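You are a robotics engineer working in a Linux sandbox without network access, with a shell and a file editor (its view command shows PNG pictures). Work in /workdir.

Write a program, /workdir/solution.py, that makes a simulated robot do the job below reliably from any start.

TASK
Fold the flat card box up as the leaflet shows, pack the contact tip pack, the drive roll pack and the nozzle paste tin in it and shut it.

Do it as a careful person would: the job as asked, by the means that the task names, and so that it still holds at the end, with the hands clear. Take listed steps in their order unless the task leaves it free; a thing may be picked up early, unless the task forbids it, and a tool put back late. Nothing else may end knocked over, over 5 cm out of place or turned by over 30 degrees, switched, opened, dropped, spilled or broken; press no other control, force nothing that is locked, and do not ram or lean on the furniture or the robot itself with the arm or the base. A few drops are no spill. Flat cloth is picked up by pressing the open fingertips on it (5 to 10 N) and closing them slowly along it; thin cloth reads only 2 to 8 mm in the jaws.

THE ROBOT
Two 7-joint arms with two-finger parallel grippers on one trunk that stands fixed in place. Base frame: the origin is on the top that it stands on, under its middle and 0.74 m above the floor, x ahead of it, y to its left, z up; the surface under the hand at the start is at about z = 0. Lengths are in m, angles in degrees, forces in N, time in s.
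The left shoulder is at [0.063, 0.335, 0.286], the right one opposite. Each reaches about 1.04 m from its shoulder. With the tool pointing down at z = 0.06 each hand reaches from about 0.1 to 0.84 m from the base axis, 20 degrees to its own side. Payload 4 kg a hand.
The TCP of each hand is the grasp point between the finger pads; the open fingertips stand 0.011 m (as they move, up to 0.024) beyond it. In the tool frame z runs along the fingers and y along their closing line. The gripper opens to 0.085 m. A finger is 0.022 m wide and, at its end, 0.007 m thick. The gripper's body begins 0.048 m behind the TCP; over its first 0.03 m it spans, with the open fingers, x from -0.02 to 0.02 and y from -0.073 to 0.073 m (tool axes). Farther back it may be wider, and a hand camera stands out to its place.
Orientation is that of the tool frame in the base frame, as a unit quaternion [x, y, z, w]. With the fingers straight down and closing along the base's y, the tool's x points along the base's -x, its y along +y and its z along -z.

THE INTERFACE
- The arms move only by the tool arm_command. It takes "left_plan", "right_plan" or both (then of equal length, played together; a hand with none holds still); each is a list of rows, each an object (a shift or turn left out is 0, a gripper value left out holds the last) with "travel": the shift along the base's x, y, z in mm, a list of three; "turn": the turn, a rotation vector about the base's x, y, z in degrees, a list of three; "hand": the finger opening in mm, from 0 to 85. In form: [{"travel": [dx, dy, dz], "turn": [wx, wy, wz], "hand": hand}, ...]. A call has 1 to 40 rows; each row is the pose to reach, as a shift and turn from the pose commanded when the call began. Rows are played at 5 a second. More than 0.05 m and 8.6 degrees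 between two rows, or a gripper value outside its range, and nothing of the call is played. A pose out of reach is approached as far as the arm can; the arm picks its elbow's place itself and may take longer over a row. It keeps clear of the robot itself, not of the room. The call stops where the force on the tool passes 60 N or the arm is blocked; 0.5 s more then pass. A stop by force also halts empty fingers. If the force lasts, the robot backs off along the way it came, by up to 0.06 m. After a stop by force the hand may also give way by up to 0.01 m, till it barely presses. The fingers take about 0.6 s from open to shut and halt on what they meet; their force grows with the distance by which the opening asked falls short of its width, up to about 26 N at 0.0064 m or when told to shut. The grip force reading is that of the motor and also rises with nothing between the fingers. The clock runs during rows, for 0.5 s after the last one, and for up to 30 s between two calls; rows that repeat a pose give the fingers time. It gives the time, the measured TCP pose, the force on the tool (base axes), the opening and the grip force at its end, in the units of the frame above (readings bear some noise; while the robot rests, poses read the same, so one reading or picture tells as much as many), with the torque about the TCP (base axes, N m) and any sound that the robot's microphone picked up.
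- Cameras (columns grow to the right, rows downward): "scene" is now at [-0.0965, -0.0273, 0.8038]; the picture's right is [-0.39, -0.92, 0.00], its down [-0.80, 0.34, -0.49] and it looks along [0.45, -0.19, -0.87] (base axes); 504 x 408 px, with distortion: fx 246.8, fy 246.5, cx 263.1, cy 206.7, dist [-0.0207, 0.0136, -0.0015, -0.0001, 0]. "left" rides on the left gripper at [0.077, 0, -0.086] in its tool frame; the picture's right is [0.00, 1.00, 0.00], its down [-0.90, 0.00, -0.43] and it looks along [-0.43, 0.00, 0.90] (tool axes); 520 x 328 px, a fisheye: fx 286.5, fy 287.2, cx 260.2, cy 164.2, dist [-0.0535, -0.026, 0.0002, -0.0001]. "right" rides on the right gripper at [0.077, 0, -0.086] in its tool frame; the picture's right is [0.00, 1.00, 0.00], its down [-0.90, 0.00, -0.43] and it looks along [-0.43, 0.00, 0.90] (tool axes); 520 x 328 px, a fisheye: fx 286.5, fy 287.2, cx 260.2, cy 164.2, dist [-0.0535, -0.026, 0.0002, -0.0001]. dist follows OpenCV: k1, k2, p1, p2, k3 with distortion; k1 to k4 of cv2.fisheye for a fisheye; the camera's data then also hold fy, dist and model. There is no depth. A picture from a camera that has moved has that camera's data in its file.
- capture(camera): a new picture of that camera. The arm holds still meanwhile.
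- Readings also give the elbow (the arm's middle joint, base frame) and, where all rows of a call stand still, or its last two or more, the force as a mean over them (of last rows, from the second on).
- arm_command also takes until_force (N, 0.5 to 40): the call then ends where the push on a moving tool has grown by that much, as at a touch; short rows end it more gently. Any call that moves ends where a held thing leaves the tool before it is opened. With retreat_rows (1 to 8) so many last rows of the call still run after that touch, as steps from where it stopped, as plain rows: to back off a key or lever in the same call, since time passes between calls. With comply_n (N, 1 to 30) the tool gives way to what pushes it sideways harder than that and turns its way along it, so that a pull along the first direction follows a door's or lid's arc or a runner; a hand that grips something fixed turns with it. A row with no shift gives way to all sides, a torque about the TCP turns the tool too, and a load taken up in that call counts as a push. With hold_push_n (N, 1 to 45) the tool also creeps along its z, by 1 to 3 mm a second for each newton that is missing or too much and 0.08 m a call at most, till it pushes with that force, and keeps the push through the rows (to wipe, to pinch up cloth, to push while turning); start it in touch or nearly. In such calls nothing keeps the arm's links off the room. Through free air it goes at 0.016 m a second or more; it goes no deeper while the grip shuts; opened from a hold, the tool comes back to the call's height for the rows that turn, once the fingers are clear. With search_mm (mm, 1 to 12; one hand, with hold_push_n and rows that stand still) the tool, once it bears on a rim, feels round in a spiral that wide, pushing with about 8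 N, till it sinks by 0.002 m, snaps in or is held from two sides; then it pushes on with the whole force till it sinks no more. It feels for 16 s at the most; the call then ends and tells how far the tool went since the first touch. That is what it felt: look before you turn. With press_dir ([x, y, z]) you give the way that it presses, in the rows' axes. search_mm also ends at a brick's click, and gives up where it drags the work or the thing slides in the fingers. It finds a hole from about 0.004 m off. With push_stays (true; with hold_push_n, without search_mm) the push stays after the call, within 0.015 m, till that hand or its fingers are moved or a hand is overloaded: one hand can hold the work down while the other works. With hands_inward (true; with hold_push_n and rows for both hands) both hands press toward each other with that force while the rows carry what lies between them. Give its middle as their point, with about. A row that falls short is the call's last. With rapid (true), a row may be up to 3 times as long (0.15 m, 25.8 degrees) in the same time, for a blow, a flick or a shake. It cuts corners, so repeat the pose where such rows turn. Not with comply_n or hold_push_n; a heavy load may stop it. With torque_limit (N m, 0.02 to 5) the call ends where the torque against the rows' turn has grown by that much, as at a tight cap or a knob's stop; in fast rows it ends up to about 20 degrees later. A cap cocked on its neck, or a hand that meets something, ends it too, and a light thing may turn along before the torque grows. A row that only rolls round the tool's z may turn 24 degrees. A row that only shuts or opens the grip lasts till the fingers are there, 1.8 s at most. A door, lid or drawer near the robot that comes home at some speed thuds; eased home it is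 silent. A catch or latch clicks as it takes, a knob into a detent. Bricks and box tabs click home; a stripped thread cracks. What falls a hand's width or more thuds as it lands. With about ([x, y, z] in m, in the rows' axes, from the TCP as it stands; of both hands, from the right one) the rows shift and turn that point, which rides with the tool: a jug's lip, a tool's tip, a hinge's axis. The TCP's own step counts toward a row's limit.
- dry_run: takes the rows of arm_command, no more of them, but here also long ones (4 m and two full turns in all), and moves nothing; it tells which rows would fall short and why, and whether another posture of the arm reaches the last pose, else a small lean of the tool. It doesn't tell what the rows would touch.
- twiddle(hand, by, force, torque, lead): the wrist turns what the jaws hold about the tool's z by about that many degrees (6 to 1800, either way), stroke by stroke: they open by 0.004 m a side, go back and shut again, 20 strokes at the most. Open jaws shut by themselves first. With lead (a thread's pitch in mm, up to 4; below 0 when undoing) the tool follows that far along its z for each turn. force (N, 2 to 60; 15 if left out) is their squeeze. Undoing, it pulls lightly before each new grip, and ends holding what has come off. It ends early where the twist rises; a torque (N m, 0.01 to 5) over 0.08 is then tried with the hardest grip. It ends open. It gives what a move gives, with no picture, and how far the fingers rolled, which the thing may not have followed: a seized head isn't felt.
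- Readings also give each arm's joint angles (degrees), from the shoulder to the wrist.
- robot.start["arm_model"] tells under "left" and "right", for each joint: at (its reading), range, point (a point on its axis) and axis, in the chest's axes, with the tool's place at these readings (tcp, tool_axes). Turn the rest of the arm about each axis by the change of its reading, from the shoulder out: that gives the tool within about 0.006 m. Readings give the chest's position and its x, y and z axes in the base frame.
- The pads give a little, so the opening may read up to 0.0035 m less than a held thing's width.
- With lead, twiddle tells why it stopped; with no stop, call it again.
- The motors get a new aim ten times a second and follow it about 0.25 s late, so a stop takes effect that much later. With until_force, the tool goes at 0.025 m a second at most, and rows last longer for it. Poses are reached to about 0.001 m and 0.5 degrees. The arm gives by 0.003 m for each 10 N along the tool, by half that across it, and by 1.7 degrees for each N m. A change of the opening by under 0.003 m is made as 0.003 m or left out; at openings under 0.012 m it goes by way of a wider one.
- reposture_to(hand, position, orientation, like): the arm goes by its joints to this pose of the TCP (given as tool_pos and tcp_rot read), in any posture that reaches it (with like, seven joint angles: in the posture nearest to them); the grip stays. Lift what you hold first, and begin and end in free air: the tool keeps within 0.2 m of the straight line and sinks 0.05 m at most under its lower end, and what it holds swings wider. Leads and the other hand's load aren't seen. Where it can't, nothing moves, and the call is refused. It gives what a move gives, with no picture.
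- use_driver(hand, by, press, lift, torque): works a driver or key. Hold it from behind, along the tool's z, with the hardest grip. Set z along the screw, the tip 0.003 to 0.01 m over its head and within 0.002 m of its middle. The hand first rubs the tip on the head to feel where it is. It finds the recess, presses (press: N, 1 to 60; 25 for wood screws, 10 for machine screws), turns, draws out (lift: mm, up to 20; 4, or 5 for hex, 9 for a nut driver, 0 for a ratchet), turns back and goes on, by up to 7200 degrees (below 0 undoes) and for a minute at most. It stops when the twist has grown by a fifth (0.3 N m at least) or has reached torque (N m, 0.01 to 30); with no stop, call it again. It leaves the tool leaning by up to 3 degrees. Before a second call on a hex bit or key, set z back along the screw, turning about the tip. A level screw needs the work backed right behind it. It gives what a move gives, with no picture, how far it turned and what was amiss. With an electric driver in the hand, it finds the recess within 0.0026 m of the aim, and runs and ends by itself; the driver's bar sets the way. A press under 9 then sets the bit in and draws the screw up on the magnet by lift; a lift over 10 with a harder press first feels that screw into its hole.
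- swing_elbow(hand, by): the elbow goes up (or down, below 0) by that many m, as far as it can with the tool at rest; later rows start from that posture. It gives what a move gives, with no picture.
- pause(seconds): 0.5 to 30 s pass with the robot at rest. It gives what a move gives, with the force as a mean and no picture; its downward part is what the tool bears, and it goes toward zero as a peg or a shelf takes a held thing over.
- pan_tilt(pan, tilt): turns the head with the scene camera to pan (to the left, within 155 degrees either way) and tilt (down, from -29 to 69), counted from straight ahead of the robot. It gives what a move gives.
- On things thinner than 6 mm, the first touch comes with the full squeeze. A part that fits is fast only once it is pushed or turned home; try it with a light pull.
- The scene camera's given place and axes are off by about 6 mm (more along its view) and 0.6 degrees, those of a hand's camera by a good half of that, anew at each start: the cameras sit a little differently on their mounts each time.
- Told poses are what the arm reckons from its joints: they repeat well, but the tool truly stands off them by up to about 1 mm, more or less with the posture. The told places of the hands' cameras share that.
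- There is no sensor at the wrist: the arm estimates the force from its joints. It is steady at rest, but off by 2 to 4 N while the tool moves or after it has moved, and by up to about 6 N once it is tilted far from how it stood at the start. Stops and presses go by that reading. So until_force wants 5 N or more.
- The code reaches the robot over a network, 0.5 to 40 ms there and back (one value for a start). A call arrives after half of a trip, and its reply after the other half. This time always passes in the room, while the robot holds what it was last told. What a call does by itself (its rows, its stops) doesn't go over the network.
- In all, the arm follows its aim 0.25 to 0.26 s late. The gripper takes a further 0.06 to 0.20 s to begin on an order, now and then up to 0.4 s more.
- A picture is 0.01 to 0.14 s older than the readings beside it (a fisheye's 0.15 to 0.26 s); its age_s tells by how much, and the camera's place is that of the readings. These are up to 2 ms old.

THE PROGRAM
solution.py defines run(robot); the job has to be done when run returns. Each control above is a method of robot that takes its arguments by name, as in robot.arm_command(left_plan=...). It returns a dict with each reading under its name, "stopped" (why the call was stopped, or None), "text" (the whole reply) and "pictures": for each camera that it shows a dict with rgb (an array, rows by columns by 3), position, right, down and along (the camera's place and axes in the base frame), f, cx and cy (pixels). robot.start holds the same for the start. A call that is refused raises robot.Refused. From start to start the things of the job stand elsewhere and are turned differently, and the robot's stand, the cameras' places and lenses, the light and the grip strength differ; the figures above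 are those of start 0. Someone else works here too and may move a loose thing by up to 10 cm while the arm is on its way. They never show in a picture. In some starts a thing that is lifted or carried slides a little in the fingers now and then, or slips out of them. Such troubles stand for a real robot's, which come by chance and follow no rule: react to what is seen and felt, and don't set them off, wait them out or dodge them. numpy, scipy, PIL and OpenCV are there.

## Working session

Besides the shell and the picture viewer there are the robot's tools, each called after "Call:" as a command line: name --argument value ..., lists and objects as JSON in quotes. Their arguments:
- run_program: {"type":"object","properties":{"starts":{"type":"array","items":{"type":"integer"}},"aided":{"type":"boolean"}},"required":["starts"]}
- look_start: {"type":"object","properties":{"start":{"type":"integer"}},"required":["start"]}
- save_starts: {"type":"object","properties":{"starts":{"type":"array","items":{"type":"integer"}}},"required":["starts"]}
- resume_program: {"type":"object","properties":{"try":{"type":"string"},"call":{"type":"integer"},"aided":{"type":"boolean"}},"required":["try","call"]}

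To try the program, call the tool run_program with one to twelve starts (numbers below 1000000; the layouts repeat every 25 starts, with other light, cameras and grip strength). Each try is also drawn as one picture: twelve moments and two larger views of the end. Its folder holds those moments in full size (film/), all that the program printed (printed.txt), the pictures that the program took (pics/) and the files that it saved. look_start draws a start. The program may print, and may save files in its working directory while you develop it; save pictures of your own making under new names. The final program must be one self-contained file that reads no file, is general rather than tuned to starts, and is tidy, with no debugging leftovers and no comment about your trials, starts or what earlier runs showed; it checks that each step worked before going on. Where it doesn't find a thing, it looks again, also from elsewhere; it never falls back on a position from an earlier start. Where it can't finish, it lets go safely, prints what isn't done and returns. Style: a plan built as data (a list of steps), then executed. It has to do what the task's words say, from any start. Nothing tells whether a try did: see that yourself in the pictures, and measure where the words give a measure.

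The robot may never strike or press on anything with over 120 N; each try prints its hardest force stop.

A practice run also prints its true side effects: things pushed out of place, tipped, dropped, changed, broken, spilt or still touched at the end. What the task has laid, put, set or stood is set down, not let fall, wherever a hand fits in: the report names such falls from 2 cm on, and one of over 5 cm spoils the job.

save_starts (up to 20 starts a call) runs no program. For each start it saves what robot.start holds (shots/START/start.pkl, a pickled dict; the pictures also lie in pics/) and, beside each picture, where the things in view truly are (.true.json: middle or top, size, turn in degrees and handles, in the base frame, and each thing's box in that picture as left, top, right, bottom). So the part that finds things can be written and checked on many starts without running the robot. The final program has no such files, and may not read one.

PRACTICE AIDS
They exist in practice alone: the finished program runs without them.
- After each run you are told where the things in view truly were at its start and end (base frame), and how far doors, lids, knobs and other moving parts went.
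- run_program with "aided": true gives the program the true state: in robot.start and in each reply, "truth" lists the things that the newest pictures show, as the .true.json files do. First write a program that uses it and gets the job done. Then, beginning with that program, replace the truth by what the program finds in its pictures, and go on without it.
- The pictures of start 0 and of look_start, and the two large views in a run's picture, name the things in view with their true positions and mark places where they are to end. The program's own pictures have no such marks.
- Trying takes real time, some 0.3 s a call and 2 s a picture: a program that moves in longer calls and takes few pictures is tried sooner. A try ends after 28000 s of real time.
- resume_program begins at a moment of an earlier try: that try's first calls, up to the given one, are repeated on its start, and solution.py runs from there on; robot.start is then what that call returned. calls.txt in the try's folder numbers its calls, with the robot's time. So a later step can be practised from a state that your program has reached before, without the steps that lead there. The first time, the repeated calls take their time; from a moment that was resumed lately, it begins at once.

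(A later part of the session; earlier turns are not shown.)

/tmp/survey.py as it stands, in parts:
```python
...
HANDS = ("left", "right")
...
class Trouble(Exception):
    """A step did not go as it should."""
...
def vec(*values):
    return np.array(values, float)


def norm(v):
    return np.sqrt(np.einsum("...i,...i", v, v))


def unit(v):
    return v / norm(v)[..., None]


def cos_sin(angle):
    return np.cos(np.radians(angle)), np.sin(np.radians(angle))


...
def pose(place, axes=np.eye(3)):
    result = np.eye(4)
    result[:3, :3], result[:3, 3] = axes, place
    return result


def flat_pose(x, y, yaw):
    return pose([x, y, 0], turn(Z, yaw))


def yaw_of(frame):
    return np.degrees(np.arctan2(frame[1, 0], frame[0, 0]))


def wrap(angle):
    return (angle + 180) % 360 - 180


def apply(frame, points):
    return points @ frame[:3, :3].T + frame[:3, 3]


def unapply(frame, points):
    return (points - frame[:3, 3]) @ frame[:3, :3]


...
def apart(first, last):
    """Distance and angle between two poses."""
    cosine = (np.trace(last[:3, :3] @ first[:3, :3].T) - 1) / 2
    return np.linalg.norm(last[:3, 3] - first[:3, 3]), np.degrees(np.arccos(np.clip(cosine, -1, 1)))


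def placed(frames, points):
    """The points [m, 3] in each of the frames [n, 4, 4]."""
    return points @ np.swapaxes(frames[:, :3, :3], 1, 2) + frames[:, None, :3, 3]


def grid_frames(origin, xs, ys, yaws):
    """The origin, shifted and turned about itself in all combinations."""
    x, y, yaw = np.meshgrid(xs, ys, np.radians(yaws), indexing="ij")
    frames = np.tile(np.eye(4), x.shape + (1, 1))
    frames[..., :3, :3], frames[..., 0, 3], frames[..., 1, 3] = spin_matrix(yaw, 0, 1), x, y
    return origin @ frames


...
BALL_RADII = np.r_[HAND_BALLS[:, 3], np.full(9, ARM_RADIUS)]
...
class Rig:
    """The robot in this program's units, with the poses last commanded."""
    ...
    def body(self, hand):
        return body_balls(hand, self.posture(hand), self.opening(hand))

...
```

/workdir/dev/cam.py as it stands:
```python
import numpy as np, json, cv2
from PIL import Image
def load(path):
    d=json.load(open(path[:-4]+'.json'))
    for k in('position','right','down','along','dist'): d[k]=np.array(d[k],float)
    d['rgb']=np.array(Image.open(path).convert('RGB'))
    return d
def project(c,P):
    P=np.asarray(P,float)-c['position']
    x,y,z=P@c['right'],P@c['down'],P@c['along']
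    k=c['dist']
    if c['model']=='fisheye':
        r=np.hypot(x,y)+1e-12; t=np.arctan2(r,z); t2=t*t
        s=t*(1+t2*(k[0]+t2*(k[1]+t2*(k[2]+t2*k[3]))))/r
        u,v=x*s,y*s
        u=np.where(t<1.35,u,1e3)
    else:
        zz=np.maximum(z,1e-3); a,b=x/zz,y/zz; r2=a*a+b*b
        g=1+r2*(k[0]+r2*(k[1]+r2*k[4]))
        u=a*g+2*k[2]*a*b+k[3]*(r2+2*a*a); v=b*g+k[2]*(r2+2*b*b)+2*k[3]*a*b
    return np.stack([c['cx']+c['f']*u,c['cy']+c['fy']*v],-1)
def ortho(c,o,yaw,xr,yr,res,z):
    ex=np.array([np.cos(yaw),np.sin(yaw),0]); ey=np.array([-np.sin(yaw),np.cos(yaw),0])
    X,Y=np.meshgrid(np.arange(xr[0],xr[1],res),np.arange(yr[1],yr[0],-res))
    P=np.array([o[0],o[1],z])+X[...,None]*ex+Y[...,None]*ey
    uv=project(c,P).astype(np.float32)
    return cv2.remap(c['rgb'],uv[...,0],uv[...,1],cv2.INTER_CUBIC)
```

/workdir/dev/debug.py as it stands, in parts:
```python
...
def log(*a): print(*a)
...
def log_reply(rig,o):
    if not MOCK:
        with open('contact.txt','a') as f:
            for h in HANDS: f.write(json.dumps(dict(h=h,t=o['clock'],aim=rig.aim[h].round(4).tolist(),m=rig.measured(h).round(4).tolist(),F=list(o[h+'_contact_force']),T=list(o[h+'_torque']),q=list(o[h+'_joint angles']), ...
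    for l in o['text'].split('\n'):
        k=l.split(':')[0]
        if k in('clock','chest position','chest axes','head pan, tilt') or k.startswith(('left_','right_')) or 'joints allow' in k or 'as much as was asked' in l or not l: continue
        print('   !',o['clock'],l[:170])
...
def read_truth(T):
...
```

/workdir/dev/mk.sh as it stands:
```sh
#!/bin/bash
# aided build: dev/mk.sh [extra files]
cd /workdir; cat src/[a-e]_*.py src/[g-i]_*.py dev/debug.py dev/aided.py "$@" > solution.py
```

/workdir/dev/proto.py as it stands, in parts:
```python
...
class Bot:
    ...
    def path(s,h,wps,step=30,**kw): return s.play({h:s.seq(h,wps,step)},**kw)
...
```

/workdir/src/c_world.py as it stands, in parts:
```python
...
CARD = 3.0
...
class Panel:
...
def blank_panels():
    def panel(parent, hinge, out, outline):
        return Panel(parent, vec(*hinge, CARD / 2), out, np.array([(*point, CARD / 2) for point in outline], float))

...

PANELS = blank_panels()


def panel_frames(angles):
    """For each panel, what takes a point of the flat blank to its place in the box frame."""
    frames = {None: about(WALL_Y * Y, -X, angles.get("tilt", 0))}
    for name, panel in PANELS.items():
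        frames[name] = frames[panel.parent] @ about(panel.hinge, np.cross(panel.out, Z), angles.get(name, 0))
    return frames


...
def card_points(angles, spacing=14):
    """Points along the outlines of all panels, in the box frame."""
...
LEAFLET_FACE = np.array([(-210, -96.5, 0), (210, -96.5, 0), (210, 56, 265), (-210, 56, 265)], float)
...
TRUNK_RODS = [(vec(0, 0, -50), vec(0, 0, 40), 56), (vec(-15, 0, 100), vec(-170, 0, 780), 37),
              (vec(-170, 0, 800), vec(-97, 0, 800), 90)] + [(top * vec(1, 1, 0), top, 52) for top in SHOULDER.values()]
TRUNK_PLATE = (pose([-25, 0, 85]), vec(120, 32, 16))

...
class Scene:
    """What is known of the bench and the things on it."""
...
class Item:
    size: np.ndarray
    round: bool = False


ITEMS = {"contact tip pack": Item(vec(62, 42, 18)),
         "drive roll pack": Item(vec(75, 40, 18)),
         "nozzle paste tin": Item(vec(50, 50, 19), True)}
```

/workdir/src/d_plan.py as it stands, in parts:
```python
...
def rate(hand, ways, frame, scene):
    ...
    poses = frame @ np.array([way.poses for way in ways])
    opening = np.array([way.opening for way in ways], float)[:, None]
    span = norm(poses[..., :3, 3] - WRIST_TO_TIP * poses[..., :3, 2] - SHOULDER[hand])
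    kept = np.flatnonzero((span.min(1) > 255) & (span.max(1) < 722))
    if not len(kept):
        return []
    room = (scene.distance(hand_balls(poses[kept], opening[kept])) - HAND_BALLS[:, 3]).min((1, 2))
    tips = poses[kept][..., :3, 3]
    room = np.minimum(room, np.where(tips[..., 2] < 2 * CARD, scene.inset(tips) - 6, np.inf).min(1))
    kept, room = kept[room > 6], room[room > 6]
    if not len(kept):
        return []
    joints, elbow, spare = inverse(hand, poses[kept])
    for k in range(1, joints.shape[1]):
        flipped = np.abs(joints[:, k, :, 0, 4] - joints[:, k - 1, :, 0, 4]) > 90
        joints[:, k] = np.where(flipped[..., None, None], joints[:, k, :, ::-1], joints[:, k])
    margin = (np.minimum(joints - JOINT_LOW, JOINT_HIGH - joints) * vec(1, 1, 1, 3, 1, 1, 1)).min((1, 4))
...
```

```bash
cd /workdir; cat > src/f1_view.py <<'E'
# ---------------------------------------------------------------- pictures

TABLE_WARMTH, CARD_WARMTH = -0.235, 0.43     # log of red over blue, against neutral grey
WARMTH_BINS = np.linspace(-1, 1, 201)


class Camera:
    """What has been learned about one camera: its colour cast and how it sits on its mount."""

    def __init__(self, name):
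        self.name, self.mount, self.votes = name, np.eye(4), np.zeros(len(WARMTH_BINS) - 1)

    def cast(self, warmths):
        """The warmth of neutral grey, told from where grey, table and card cluster in all pictures so far."""
        self.votes += np.histogram(warmths, WARMTH_BINS)[0]
        votes, casts = np.sqrt(ndimage.gaussian_filter1d(self.votes, 2)), np.arange(-0.16, 0.27, 0.005)
        fit = sum(np.interp(casts + known, WARMTH_BINS[1:] - 0.005, votes) for known in (TABLE_WARMTH, 0, CARD_WARMTH))
        return casts[fit.argmax()]


class View:
    """One picture, with what its pixels look like."""

    def __init__(self, camera, picture, balls, radii):
        self.camera, self.lens = camera, picture
        self.told = pose(1000 * np.array(picture["position"]), np.column_stack([picture[k] for k in ("right", "down", "along")]))
        self.rgb = np.asarray(picture["rgb"], np.float32)
        red, green, blue = np.moveaxis(np.log(cv2.GaussianBlur(self.rgb, (0, 0), 0.7) + 2), -1, 0)
        self.light = np.exp(green) / np.percentile(np.exp(green), 85)
        cast = camera.cast((red - blue)[self.light > 0.4])
        self.warmth, self.green = red - blue - cast, green - (red + blue) / 2
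        self.table = (np.abs(self.warmth + 0.27) < 0.15) & (np.abs(self.green) < 0.07) & (self.light > 0.25)
        self.card = (self.warmth > 0.24) & (self.warmth < 1.2) & (np.abs(self.green - 0.07) < 0.12) & (self.light > 0.1)
        self.hidden = self.covered(self.ball_rims(balls, radii))

    @property
    def frame(self):
        return self.told @ self.camera.mount

    def project(self, points, frame=None):
        """Pixels for points in the base frame; far off the picture for points that are out of view."""
        x, y, z = np.moveaxis(unapply(self.frame if frame is None else frame, points), -1, 0)
        lens, k, off_axis = self.lens, self.lens["dist"], np.hypot(x, y) + 1e-9
        angle = np.arctan2(off_axis, z)
        if lens["model"] == "fisheye":
            square = angle * angle
            scale = angle * (1 + square * (k[0] + square * (k[1] + square * (k[2] + square * k[3])))) / off_axis
            u, v = x * scale, y * scale
        else:
            x, y = x / np.maximum(z, 1), y / np.maximum(z, 1)
            square = x * x + y * y
            scale = 1 + square * (k[0] + square * (k[1] + square * k[4]))
            u = x * scale + 2 * k[2] * x * y + k[3] * (square + 2 * x * x)
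            v = y * scale + 2 * k[3] * x * y + k[2] * (square + 2 * y * y)
        return np.stack([np.where(angle < 1.02, lens["cx"] + lens["f"] * u, -999), lens["cy"] + lens["fy"] * v], -1)

    @staticmethod
    def read(image, pixels, outside=0):
        return ndimage.map_coordinates(image.astype(np.float32), [pixels[..., 1], pixels[..., 0]], order=1, cval=outside)

    def at(self, image, points, outside=0):
        return self.read(image, self.project(points), outside)

    def ball_rims(self, balls, radii):
        far = norm(balls - self.frame[:3, 3]) > radii + 25
        balls, radii = balls[far], radii[far]
        sight = unit(balls - self.frame[:3, 3])
        across = unit(np.cross(sight, self.frame[:3, 0] + 0.01))
        cosine, sine = cos_sin(np.arange(0, 360, 20)[:, None, None])
        return np.swapaxes(balls + radii[:, None] * (cosine * across + sine * np.cross(sight, across)), 0, 1)

    def covered(self, clouds):
        """The pixels inside the outlines of some clouds of points."""
        mask = np.zeros(self.light.shape, np.uint8)
        for cloud in clouds:
            pixels = self.project(cloud)
            pixels = pixels[pixels[:, 0] > -999].round().astype(np.int32)
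            if len(pixels) > 2:
                cv2.fillConvexPoly(mask, cv2.convexHull(pixels), 1)
        return mask > 0


def seek(views, evidence, points, weights, origin, reach, swing):
    """The frame near the origin where weighted points gather most evidence, and the mean that they gather there."""
    step = max(reach) / 14
    spin = min(np.degrees(step / norm(points).max()) * 2, 12)
    xs, ys, yaws = [np.arange(-(limit // pitch), limit // pitch + 1) * pitch for limit, pitch in zip((*reach, swing), (step, step, spin))]
    while True:
        frames = grid_frames(origin, xs, ys, yaws).reshape(-1, 4, 4)
        scores = np.concatenate([sum(view.at(image, placed(part, points)) for view, image in zip(views, evidence)) @ weights
                                 for part in np.array_split(frames, len(frames) // 2000 + 1)])
        origin = frames[scores.argmax()]
        if step < 1.2:
            return origin, scores.max() / np.abs(weights).sum()
        step, spin = step / 2, spin / 2
        xs = ys = np.arange(-3, 4) * step
        yaws = np.arange(-3, 4) * spin * (swing > 0)


def patch(xs, ys, z=0):
    return np.stack(np.broadcast_arrays(np.asarray(xs, float)[:, None], ys, z), -1).reshape(-1, 3)


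def bench_points(scene, pitch, z=0):
    return apply(scene.bench, patch(*[np.arange(-half, half, pitch) for half in scene.bench_half], z))


def find_bench(views):
    """The frame and half sizes of the blue top. Its back is the long side along which the dark wall stands."""
    steps = np.arange(-1300, 1300, 6)
    points = patch(steps, steps)
    blue = np.max([view.at(view.table & ~view.hidden, points) for view in views], 0).reshape(len(steps), -1) > 0.9
    blue = ndimage.binary_opening(blue, iterations=2)
    labels = ndimage.label(ndimage.binary_dilation(blue, iterations=6))[0] * blue
    if not labels.any():
        raise Trouble("the bench is not in sight")
    points = points[labels.ravel() == np.bincount(labels[blue]).argmax()]

    def extent(yaw):
        return np.percentile(unapply(flat_pose(0, 0, yaw), points)[:, :2], (0.3, 99.7), axis=0) + vec(-4, 4)[:, None]

    yaw = min(np.arange(0, 90, 0.5), key=lambda yaw: np.diff(extent(yaw), axis=0).prod())
    yaw += 90 * np.diff(extent(yaw), axis=0).argmax()
    low, high = extent(yaw)
    middle, half = flat_pose(0, 0, yaw) @ flat_pose(*(low + high) / 2, 0), (high - low) / 2
    beyond = patch(np.linspace(-half[0], half[0], 40), half[1] + vec(30, 60))
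    return min((middle, middle @ flat_pose(0, 0, 180)), key=lambda frame: np.nanmedian(
        [view.at(view.light, apply(frame, beyond), np.nan) for view in views])), half


def leaflet_points(xs, shares):
    """Points of the leaflet's face, by how far up it they are."""
    return np.vstack([patch(xs, LEAFLET_FACE[0, 1:2] + share * (LEAFLET_FACE[2, 1] - LEAFLET_FACE[0, 1]), share * LEAFLET_FACE[2, 2])
                      for share in shares])


def find_leaflet(views, origin, reach, swing):
    """Fits the leaning board to the cream pixels, with bare table before it and beside it."""
    evidence = []
    for view in views:
        cream = np.clip((cv2.GaussianBlur(view.warmth, (0, 0), 1) - 0.02) / 0.03, -0.3, 1) * np.where(view.card, 0.3, 1)
        evidence.append(np.where(view.table | (view.light < 0.45), -1, cream) * ~view.hidden)
    across = np.linspace(-204, 204, 9)
    inside = np.vstack([leaflet_points(across, (0.02, 0.25, 0.5, 0.75, 0.98)), patch(across[[0, -1]], vec(0, 85))])
    outside = np.vstack([leaflet_points((-217, 217), np.linspace(0, 1, 7)), patch(across, vec(-104))])
    return seek(views, evidence, np.vstack([inside, outside]), np.r_[np.ones(len(inside)), -np.ones(len(outside))], origin, reach, swing)


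def leaflet_cover(view, scene):
    corners = np.vstack([LEAFLET_FACE, LEAFLET_FACE[:2] * vec(1, -1, 1)]) * 1.03
    return view.covered([apply(scene.leaflet, np.vstack([np.linspace(a, b, 12) for a, b in product(corners, corners)]))])


def face_points(angles, spacing):
    """Points spread over the faces of all panels, in the box frame, and the panel that each is on."""
    frames, grid = panel_frames(angles), patch(np.arange(-6, 7) * spacing, np.arange(-186, 318, spacing), CARD / 2)
    inside = (grid[:, :2] @ np.swapaxes(PANEL_SIDES[..., :2], 1, 2) - PANEL_SIDES[:, None, :, 2]).max(-1) < -0.5
    return np.vstack([apply(frames[name], grid[chosen]) for name, chosen in zip(PANELS, inside)])


def find_box(views, scene):
    """The place where the box, in its present shape, covers most card and least table."""
    evidence = [(view.card - 2.0 * view.table) * ~(view.hidden | leaflet_cover(view, scene)) for view in views]
    spots = bench_points(scene, 12)
    card = sum(view.at(image, spots) for view, image in zip(views, evidence)) > 0.5
    if card.sum() < 30:
        raise Trouble("the box is not in sight")
    points = face_points(scene.angles, 22)
    middle = pose(points.mean(0) * vec(1, 1, 0))
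    found = seek(views, evidence, unapply(middle, points), np.ones(len(points)), pose(np.median(spots[card], 0)), (150, 150), 180)[0]
    return found @ np.linalg.inv(middle)


def item_colour(view, name):
    tint = ITEMS[name].tint
    return (tint[0] * view.warmth + tint[1] * view.green > tint[2]) & (view.light > 0.04)


def item_points(item, grow, z):
    """Points round an item, so far outside its outline."""
    half = item.size[:2] / 2 + grow
    if item.round:
        return np.column_stack([*(half[:, None] * cos_sin(np.arange(0, 360, 20))), np.full(18, z)])
    shares = np.linspace(-1, 1, 5)
    return np.vstack([patch(half[0] * shares, half[1] * vec(-1, 1), z), patch(half[0] * vec(-1, 1), half[1] * shares[1:-1], z)])


def find_item(views, scene, name, spots):
    """The item's frame, if a patch of its colour and size shows near one of the spots."""
    item = ITEMS[name]
    blind = [view.hidden | leaflet_cover(view, scene) for view in views]
    colours = [item_colour(view, name) & ~mask for view, mask in zip(views, blind)]
    votes = sum(view.at(ndimage.uniform_filter(colour * 1.0, 5), spots) for view, colour in zip(views, colours))
    if votes.max() < 0.15:
        return None
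    start = np.median(spots[(norm(spots - spots[votes.argmax()]) < 50) & (votes > 0.3 * votes.max())], 0)
    near = [k for k, view in enumerate(views) if view.at(~blind[k], start[None])[0] > 0.5]
    near = sorted(near, key=lambda k: norm(views[k].frame[:3, 3] - start))[:2]
    evidence = [np.where((views[k].table | views[k].card) & ~colours[k], -1, 1) * ~blind[k] for k in near]
    inside = np.vstack([item_points(item, grow, z) for grow, z in ((-2, item.size[2]), (-9, item.size[2]), (-2, 2))])
    outside = np.vstack([item_points(item, 3, z) for z in (0, item.size[2])])
    frame, score = seek([views[k] for k in near], evidence, np.vstack([inside, outside]),
                        np.r_[np.ones(len(inside)), np.full(len(outside), -0.5)], pose(start * vec(1, 1, 0)), (28, 28), 90 * (not item.round))
    return frame if score > 0.3 * len(near) else None
E
python3 - <<'E'
def sub(path,old,new,count=1):
    s=open(path).read(); assert old in s,(path,old); open(path,'w').write(s.replace(old,new,count))
sub('src/c_world.py','''PANELS = blank_panels()
''','''def half_planes(outline):
    """The sides of a convex outline as outward normals and offsets, repeated to a fixed number."""
    normals = unit(np.cross(np.roll(outline, -1, 0) - outline, Z))
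    normals *= np.sign(((outline - outline.mean(0)) * normals).sum(1))[:, None]
    return np.resize(np.column_stack([normals[:, :2], (normals * outline).sum(1)]), (10, 3))


PANELS = blank_panels()
PANEL_SIDES = np.array([half_planes(panel.outline) for panel in PANELS.values()])
''')
sub('src/c_world.py','''    size: np.ndarray
    round: bool = False''','''    size: np.ndarray
    tint: tuple    # weights of warmth and greenness, and the least that their sum is on its coloured parts
    round: bool = False''')
sub('src/c_world.py','Item(vec(62, 42, 18))','Item(vec(62, 42, 18), (-1, -1, 0.62))')
sub('src/c_world.py','Item(vec(75, 40, 18))','Item(vec(75, 40, 18), (-0.1, 1, 0.18))')
sub('src/c_world.py','Item(vec(50, 50, 19), True)','Item(vec(50, 50, 19), (0.05, -1, 0.13), True)')
sub('src/c_world.py','''TRUNK_PLATE =''','''TRUNK_BALLS = np.array([(*point, radius) for start, end, radius in TRUNK_RODS[:2] + TRUNK_RODS[3:] + [(vec(0, 0, 85), vec(70, 0, 85), 32)]
                        for point in np.linspace(start, end, int(norm(end - start) / 30) + 1) if point[2] > 20])
TRUNK_PLATE =''')
E
cat > dev/load.py <<'E'
import sys,types,glob,pickle,json,time,numpy as np,cv2
sys.path.insert(0,'/workdir/dev')
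M=types.ModuleType('sol'); sys.modules['sol']=M
for f in sorted(glob.glob('/workdir/src/*.py'))+['/workdir/dev/debug.py']: exec(compile(open(f).read(),f,'exec'),M.__dict__)
globals().update({k:v for k,v in M.__dict__.items() if not k.startswith('__')})
def records(d):
    out=[]
    with open(d+'/looks.pkl','rb') as f:
        while True:
            try: r=pickle.load(f)
            except Exception: return out
            r['pic']['rgb']=cv2.imdecode(r['pic']['rgb'],1); out.append(r)
class FakeRobot:
    def __init__(s,reading): s.start=reading
def bodies(reading):
    rig=Rig(FakeRobot(reading)); return np.vstack([rig.body(h) for h in HANDS]+[TRUNK_BALLS[:,:3]]),np.r_[BALL_RADII,BALL_RADII,TRUNK_BALLS[:,3]]+3
def draw(im,view,pts,col,r=1):
    k=im.shape[0]/view.light.shape[0]
    for u,v in view.project(pts):
        if u>-900: cv2.circle(im,(int(round((u+.5)*k-.5)),int(round((v+.5)*k-.5))),r,col,-1)
def tile(ims,n,path='/workdir/pics/v.png'):
    h=max(i.shape[0] for i in ims); w=max(i.shape[1] for i in ims); S=np.zeros((h*((len(ims)+n-1)//n),w*n,3),np.uint8)
    for k,i in enumerate(ims): S[h*(k//n):h*(k//n)+i.shape[0],w*(k%n):w*(k%n)+i.shape[1]]=i
    cv2.imwrite(path,S[...,::-1])
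E
cat > dev/t_survey.py <<'E'
exec(open('/workdir/dev/load.py').read())
import cam
ims=[]
for d in sys.argv[1:]:
    n=int(d.split('start')[1])%25; st=pickle.load(open(f'shots/{n}/start.pkl','rb')); C=Camera('scene'); B=bodies(st); t0=time.time()
    pics=[cam.load(f) for f in sorted(glob.glob(d+'/pics/*_scene.png'))[:6]]
    V=[View(C,p,*B) for p in pics]; T=read_truth(json.load(open(f'shots/{n}/pics/000_scene.true.json'))['things'])
    sc=Scene(); sc.bench,sc.bench_half=find_bench(V); t1=time.time()
    sc.leaflet,ls=find_leaflet(V,sc.bench,sc.bench_half-90,40); t2=time.time()
    sc.box=find_box(V,sc); t3=time.time()
    f=lambda T:(round(T[0,3]),round(T[1,3]),round(yaw_of(T),1))
    e=lambda a,b:'%.0f/%.0f'%(apart(a,b)[0],abs(wrap(2*(yaw_of(a)-yaw_of(b)))/2))
    its={k:find_item(V,sc,k,bench_points(sc,8,15)) for k in ITEMS}
    print(n,'bench',f(sc.bench),sc.bench_half,'leaf',f(sc.leaflet),round(ls,2),e(sc.leaflet,T['leaflet']) if 'leaflet' in T else '','box %.0f/%.1f'%apart(sc.box,T['box']),[e(v,T['items'][k]) if v is not None else None for k,v in its.items()],np.diff([t0,t1,t2,t3,time.time()]))
    v=max(V,key=lambda v:v.at(~v.hidden,apply(sc.leaflet,leaflet_points(np.linspace(-200,200,9),np.linspace(0,1,6)))).sum()); im=v.rgb.astype(np.uint8); im[v.hidden]//=2
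    draw(im,v,apply(sc.leaflet,np.vstack([np.linspace(a,b,25) for a,b in zip(LEAFLET_FACE,np.roll(LEAFLET_FACE,1,0))])),(255,0,0)); draw(im,v,apply(sc.box,card_points({})),(0,255,0),0); ims.append(im)
tile(ims,3)
E
python3 dev/t_survey.py runs/061_start{0,4} runs/062_start*
```

```text
0 bench (-21, 168, np.float64(-45.5)) [365.1 358.9] leaf (238, -21, np.float64(-0.1)) 1.08 110/48 box 3/0.0 [None, '1286/28', None] [ 0.6  0.9 19.6  0.9]
4 bench (110, 34, np.float64(-135.5)) [354.2 353. ] leaf (422, -32, np.float64(-169.0)) 1.56 89/59 box 1/0.6 [None, None, None] [ 0.4  0.6 19.1  0.1]
1 bench (-89, 152, np.float64(92.0)) [695.2 377.9] leaf (-145, 268, np.float64(89.9)) 2.46  box 1/0.4 ['8/3', None, '5/0'] [ 0.5  0.3 19.3  1.5]
13 bench (-66, -147, np.float64(91.0)) [703.5 373.7] leaf (-220, -123, np.float64(73.8)) 1.71  box 5/0.1 ['7/0', '6/0', '12/61'] [ 0.5  0.3 19.2  1.8]
16 bench (-63, -146, np.float64(90.5)) [697.5 372.2] leaf (-191, -156, np.float64(86.0)) 1.66  box 11/0.1 ['13/1', '14/2', '14/31'] [ 0.5  0.3 19.2  1.8]
17 bench (-85, -151, np.float64(90.0)) [703. 385.] leaf (-184, -183, np.float64(98.1)) 1.94  box 4/0.1 ['8/1', '8/2', '8/51'] [ 0.5  0.3 18.6  1.6]
18 bench (-72, -144, np.float64(91.0)) [701.5 384. ] leaf (-196, -142, np.float64(99.6)) 1.92  box 3/0.5 ['4/0', '6/1', '7/13'] [ 0.5  0.3 18.1  1.8]
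20 bench (-87, 154, np.float64(90.5)) [709.  393.5] leaf (-162, 282, np.float64(77.4)) 2.31  box 11/0.3 [None, '9/23', None] [ 0.4  0.3 19.4  0.9]
9 bench (-97, -145, np.float64(90.0)) [697. 391.] leaf (-203, -102, np.float64(82.7)) 1.75  box 7/1.5 ['10/9', '7/1', '14/27'] [ 0.5  0.3 18.5  1.9]
```

View /workdir/pics/v.png

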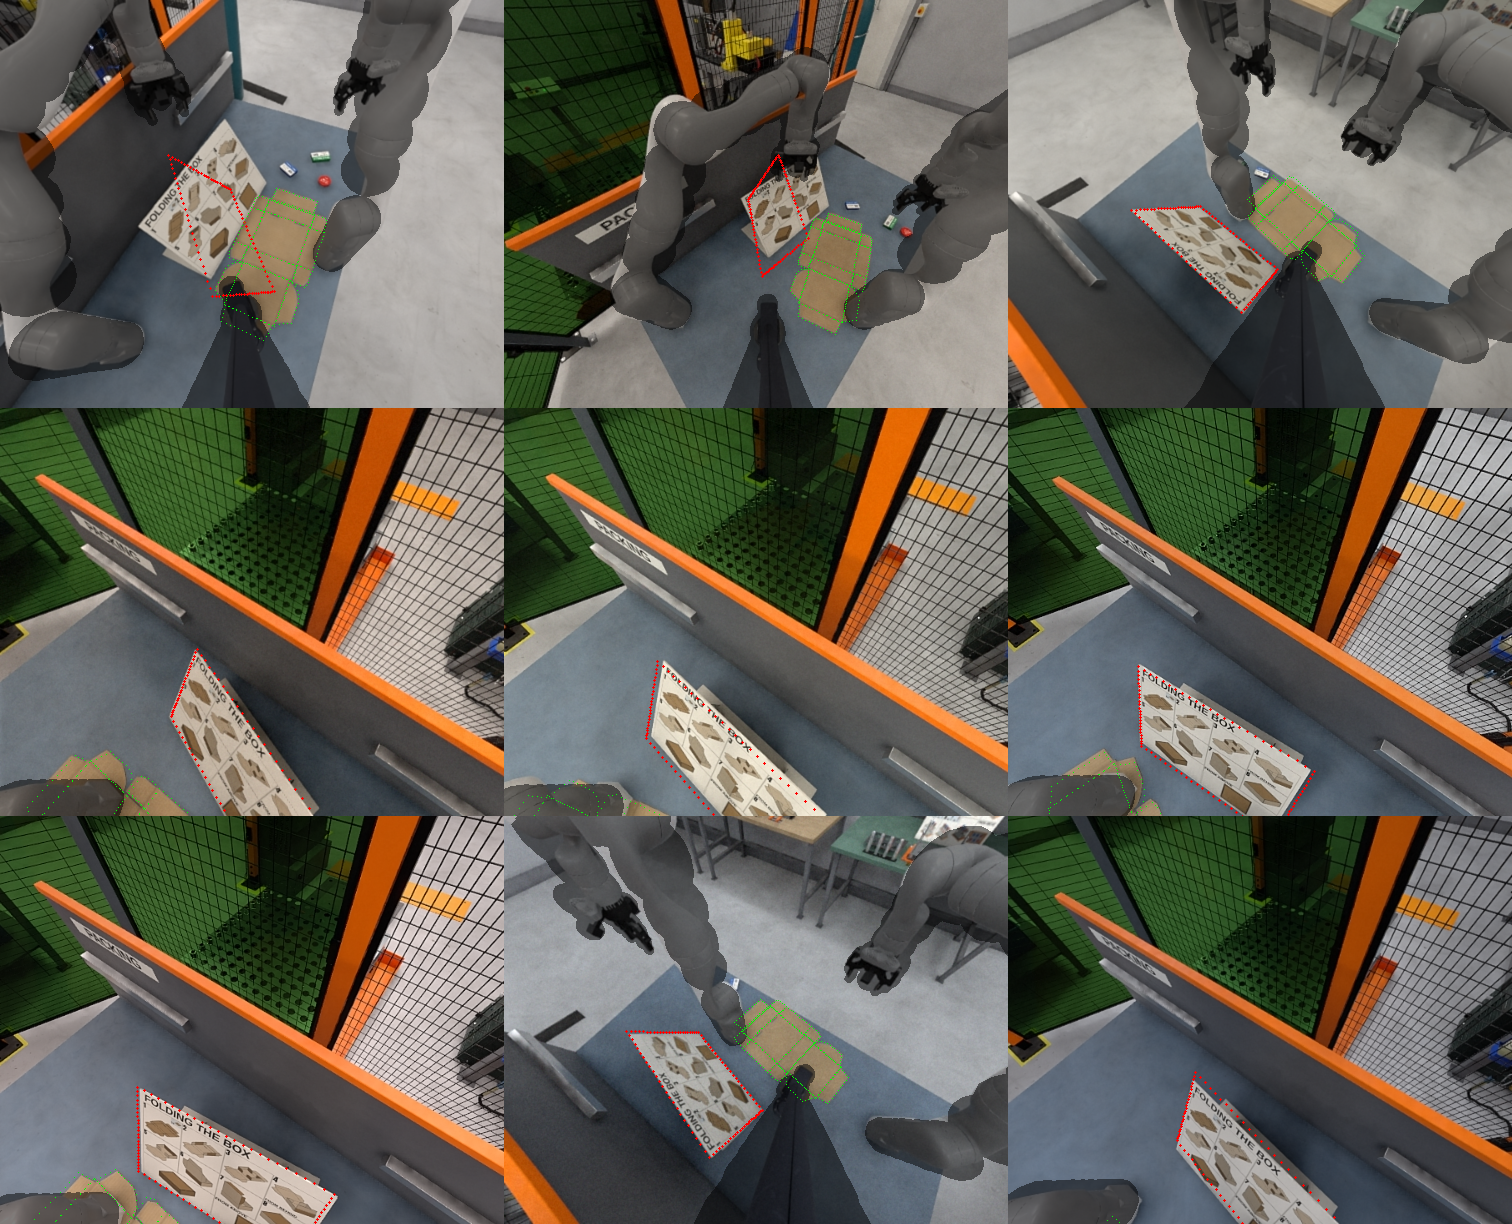

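```bash
cd /workdir; cat > dev/t_mask.py <<'E'
exec(open('/workdir/dev/load.py').read())
import cam
ims=[]
for d in sys.argv[1:]:
    n=int(d.split('start')[1])%25; st=pickle.load(open(f'shots/{n}/start.pkl','rb')); C=Camera('scene'); B=bodies(st)
    V=[View(C,cam.load(f),*B) for f in sorted(glob.glob(d+'/pics/*_scene.png'))[:6]]
    steps=np.arange(-1000,1000,6); P=patch(steps,steps)
    a=np.sum([v.at(v.table&~v.hidden,P) for v in V],0); b=np.sum([v.at(~v.table&~v.hidden,P) for v in V],0)
    ims.append(np.stack([np.clip(b*30,0,255),np.clip(a*120,0,255),np.clip(a*120,0,255)],-1).reshape(len(steps),-1,3).astype(np.uint8))
    if n==9:
        v=V[1]; print(np.round([v.at(v.warmth,patch([x],np.linspace(-500,-100,20))).mean() for x in range(-600,-300,20)],2),np.round([v.at(v.light,patch([x],np.linspace(-500,-100,20))).mean() for x in range(-600,-300,20)],2).tolist())
        print([round(float(v.at(v.warmth,patch([x],np.linspace(-500,-100,20))).mean()),2) for x in range(-600,-300,20)])
tile(ims,4)
E
python3 dev/t_mask.py runs/061_start{0,4} runs/062_start{9,20}
```

```text
[ 1.8 -0.  -0.1 -0.1 -0.1 -0.1 -0.1 -0.1 -0.1 -0.1 -0.2 -0.3 -0.3 -0.3 -0.3] [0.6499999761581421, 0.49000000953674316, 0.5, 0.5, 0.5, 0.5, 0.49000000953674316, 0.4699999988079071, 0.44999998807907104, 0.4399999976158142, 0.4000000059604645, 0.49000000953674316, 0.5299999713897705, 0.5400000214576721, 0.5299999713897705]
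[1.84, -0.02, -0.07, -0.07, -0.07, -0.07, -0.08, -0.09, -0.1, -0.12, -0.24, -0.29, -0.3, -0.29, -0.3]
```

View /workdir/pics/v.png

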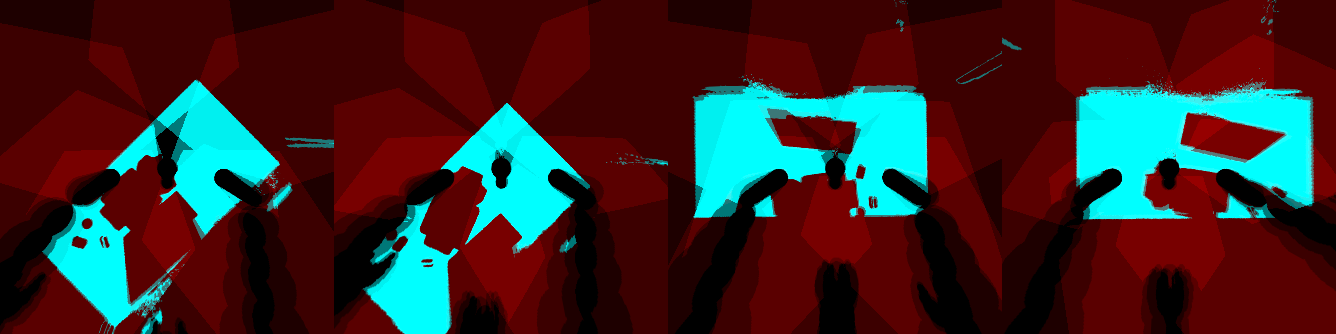

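```bash
cd /workdir; cat > dev/sub.py <<'E'
def sub(path,old,new,count=1):
    s=open(path).read(); assert old in s,(path,old); open(path,'w').write(s.replace(old,new,count))
E
python3 - <<'E'
exec(open('dev/sub.py').read())
f='src/f1_view.py'
sub(f,'(np.abs(self.warmth + 0.27) < 0.15)','(np.abs(self.warmth + 0.3) < 0.15)')
sub(f,'''    blue = np.max([view.at(view.table & ~view.hidden, points) for view in views], 0).reshape(len(steps), -1) > 0.9
    blue = ndimage.binary_opening(blue, iterations=2)
    labels = ndimage.label(ndimage.binary_dilation(blue, iterations=6))[0] * blue
    if not labels.any():
        raise Trouble("the bench is not in sight")
    points = points[labels.ravel() == np.bincount(labels[blue]).argmax()]
''','''    votes = sum(view.at((2 * (view.table & (view.warmth < -0.17)) - 1) * ~view.hidden, points) for view in views)
    labels = ndimage.label(ndimage.binary_opening(votes.reshape(len(steps), -1) > 0.3, np.ones((7, 7))))[0].ravel()
    points = points[(labels > 0) & (np.bincount(labels)[labels] > 700)]
    if not len(points):
        raise Trouble("the bench is not in sight")
''')
sub(f,'''        return ndimage.map_coordinates(image.astype(np.float32), [pixels[..., 1], pixels[..., 0]], order=1, cval=outside)''',
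'''        return ndimage.map_coordinates(np.asarray(image, np.float32), [pixels[..., 1], pixels[..., 0]], order=1, cval=outside)''')
sub(f,'''    step = max(reach) / 14
    spin = min(np.degrees(step / norm(points).max()) * 2, 12)
''','''    size = norm(points).max()
    step = max(min(max(reach) / 4, size / 10), max(reach) / 20)
    spin = min(np.degrees(step / size) * 1.7, 12)
    evidence = [np.asarray(image, np.float32) for image in evidence]
''')
sub(f,'''        xs = ys = np.arange(-3, 4) * step
        yaws = np.arange(-3, 4) * spin * (swing > 0)''','''        xs = ys = np.arange(-3, 4) * step
        yaws = np.arange(-3, 4) * spin if swing else [0]''')
sub(f,'''    evidence = [(view.card - 2.0 * view.table) * ~(view.hidden | leaflet_cover(view, scene)) for view in views]
    spots = bench_points(scene, 12)
    card = sum(view.at(image, spots) for view, image in zip(views, evidence)) > 0.5
    if card.sum() < 30:
        raise Trouble("the box is not in sight")
    points = face_points(scene.angles, 22)
    middle = pose(points.mean(0) * vec(1, 1, 0))
    found = seek(views, evidence, unapply(middle, points), np.ones(len(points)), pose(np.median(spots[card], 0)), (150, 150), 180)[0]
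    return found @ np.linalg.inv(middle)
''','''    evidence = [(view.card - 2.0 * view.table) * ~(view.hidden | leaflet_cover(view, scene)) for view in views]
    spots, points = bench_points(scene, 12), face_points(scene.angles, 22)
    card = np.array([view.at(image, spots) > 0.5 for view, image in zip(views, evidence)])
    if card.any(0).sum() < 30:
        raise Trouble("the box is not in sight")
    best, middle = np.argsort(-card.sum(1))[:2], pose(points.mean(0) * vec(1, 1, 0))
    found, _ = seek([views[k] for k in best], [evidence[k] for k in best], unapply(middle, points), np.ones(len(points)),
                    pose(np.median(spots[card.any(0)], 0)), (130, 130), 180)
    return found @ np.linalg.inv(middle)
''')
E
sed -i 's/f=lambda T:(round(T\[0,3\]),round(T\[1,3\]),round(yaw_of(T),1))/f=lambda T:(round(T[0,3]),round(T[1,3]),float(round(yaw_of(T),1)))/' dev/t_survey.py
python3 dev/t_survey.py runs/061_start{0,4} runs/062_start*
```

```text
0 bench (212, -67, -45.0) [693.4 349.8] leaf (353, -42, -49.9) 1.9 8/2 box 6/2.4 ['5/3', '8/5', '10/32'] [0.6 0.5 0.7 0.4]
4 bench (364, -210, -44.0) [703.1 350.9] leaf (493, -93, -48.6) 2.06 7/1 box 3/1.1 [None, '7/3', '19/73'] [0.5 0.4 0.7 0.2]
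1 bench (-66, 147, 91.0) [679.7 342.8] leaf (-142, 268, 89.5) 2.47  box 10/0.2 [None, None, '4/0'] [0.5 0.4 0.6 0.3]
13 bench (-53, -147, 91.0) [693.  352.3] leaf (-219, -123, 74.0) 1.7  box 7/0.8 ['6/8', '6/1', '4/61'] [0.5 0.4 0.7 0.3]
16 bench (-62, -149, 88.0) [681.4 347.5] leaf (-192, -156, 86.2) 1.63  box 12/0.1 ['13/0', '14/5', '14/31'] [0.5 0.4 0.5 0.3]
17 bench (-55, -145, 90.0) [697. 355.] leaf (-184, -184, 97.9) 1.94  box 8/0.1 ['9/2', '9/1', '14/51'] [0.4 0.4 0.6 0.3]
18 bench (-54, -147, 89.5) [686.5 354.5] leaf (-196, -142, 99.5) 1.95  box 6/1.2 ['2/1', '7/1', '8/13'] [0.5 0.4 0.6 0.3]
20 bench (-52, 148, 89.5) [690.6 361. ] leaf (-162, 282, 77.3) 2.34  box 14/1.3 [None, '17/2', None] [0.5 0.4 0.6 0.2]
9 bench (-62, -144, 90.5) [690.4 350.5] leaf (-202, -102, 82.9) 1.74  box 7/1.4 ['10/1', '6/5', '14/27'] [0.5 0.4 0.6 0.3]
```

```bash
cd /workdir; echo '{1:(-142,268,89.5),13:(-219,-123,74),16:(-192,-156,86),17:(-184,-184,98),18:(-196,-142,99.5),20:(-162,282,77),9:(-202,-102,83)}' > dev/leaflets.txt
sed -i 's/scene.inset(tips) - 6, np.inf/scene.inset(tips) - 10, np.inf/' src/d_plan.py
cat > dev/allmock.sh <<'E'
#!/bin/bash
cd /workdir; mkdir -p /tmp/mock; export OMP_NUM_THREADS=1 OPENBLAS_NUM_THREADS=1
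echo ${@:-$(seq 0 24)} | tr ' ' '\n' | xargs -P2 -I{} sh -c 'timeout 400 python3 dev/mock.py {} > /tmp/mock/{}.txt 2>&1'
for n in ${@:-$(seq 0 24)}; do f=/tmp/mock/$n.txt; echo "$n: done $(grep -c ^Done $f) slides $(grep -c ^slide $f) drag $(grep -c DRAG $f) reach $(grep -c REACH $f) minmerit $(grep ^choice $f | grep -oE ' [01]\.[0-9]+ (left|right)' | sort -n | head -1) | $(grep -m1 Setback $f | cut -c9-) | $(grep -m1 'Not done' $f | cut -c10-) | $(tail -1 $f | cut -c1-90)"; done
E
chmod +x dev/allmock.sh; dev/mk.sh; dev/allmock.sh
```

```text
0: done 0 slides 1 drag 1 reach 0 minmerit  0.71 left |  there is no free route for the arms |  raise the right side | mock ok 22 calls 39 s; cpu 24
1: done 15 slides 16 drag 1 reach 0 minmerit  0.53 right |  the right arm has no way to a resting place |  | mock ok 358 calls 682 s; cpu 45
2: done 4 slides 6 drag 0 reach 0 minmerit  0.78 right |  the left arm has no way to a resting place |  fold the right back ear in | mock ok 83 calls 155 s; cpu 37
3: done 4 slides 6 drag 0 reach 0 minmerit  0.77 right |  there is no free route for the arms |  fold the right back ear in | mock ok 92 calls 176 s; cpu 31
4: done 15 slides 3 drag 0 reach 0 minmerit  0.58 left |  |  | mock ok 247 calls 479 s; cpu 19
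5: done 7 slides 7 drag 0 reach 2 minmerit  0.43 right |  the left arm has no way to a resting place |  fold the back wall up and lay the lid back | mock ok 135 calls 255 s; cpu 45
6: done 15 slides 5 drag 0 reach 0 minmerit  0.46 right |  |  | mock ok 268 calls 514 s; cpu 19
7: done 15 slides 4 drag 0 reach 1 minmerit  0.6 right |  |  | mock ok 260 calls 511 s; cpu 20
8: done 15 slides 5 drag 0 reach 1 minmerit  0.72 right |  |  | mock ok 259 calls 505 s; cpu 21
9: done 13 slides 10 drag 1 reach 0 minmerit  0.54 right |  there is no free route for the arms |  pack the drive roll pack | mock ok 293 calls 578 s; cpu 45
10: done 13 slides 7 drag 0 reach 1 minmerit  0.45 right |  the left arm has no way to a resting place |  | KeyError: 'nozzle paste tin'
11: done 15 slides 4 drag 0 reach 4 minmerit  0.5 right |  |  | mock ok 263 calls 526 s; cpu 19
12: done 15 slides 3 drag 0 reach 1 minmerit  0.53 left |  |  | mock ok 258 calls 534 s; cpu 19
13: done 4 slides 2 drag 0 reach 0 minmerit  0.46 left |  there is no free route for the arms |  fold the right back ear in | mock ok 112 calls 235 s; cpu 32
14: done 8 slides 4 drag 0 reach 0 minmerit  0.43 right |  there is no free route for the arms |  fold the lid's right wing | mock ok 163 calls 327 s; cpu 15
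15: done 11 slides 6 drag 0 reach 0 minmerit  0.7 left |  the left arm has no way to a resting place |  | KeyError: 'contact tip pack'
16: done 11 slides 7 drag 0 reach 4 minmerit  0.49 right |  there is no free route for the arms |  pack the drive roll pack | mock ok 266 calls 528 s; cpu 60
17: done 11 slides 6 drag 1 reach 0 minmerit  0.42 left |  the left arm has no way to a resting place |  pack the drive roll pack | mock ok 241 calls 490 s; cpu 40
18: done 15 slides 8 drag 0 reach 0 minmerit  0.5 right |  |  | mock ok 309 calls 601 s; cpu 36
19: done 15 slides 4 drag 0 reach 0 minmerit  0.71 right |  |  | mock ok 257 calls 516 s; cpu 19
20: done 11 slides 7 drag 1 reach 0 minmerit  0.48 right |  there is no free route for the arms |  pack the drive roll pack | mock ok 231 calls 477 s; cpu 43
21: done 2 slides 1 drag 1 reach 0 minmerit  0.7 right |  there is no free route for the arms |  fold the right back ear in | mock ok 53 calls 103 s; cpu 4
22: done 15 slides 9 drag 1 reach 2 minmerit  0.46 left |  |  | mock ok 296 calls 570 s; cpu 24
23: done 15 slides 3 drag 0 reach 2 minmerit  0.42 left |  |  | mock ok 248 calls 489 s; cpu 16
24: done 6 slides 7 drag 0 reach 0 minmerit  0.42 left |  the left arm has no way to a resting place |  roll the front wall over the ears and lock it | mock ok 121 calls 222 s; cpu 32
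```

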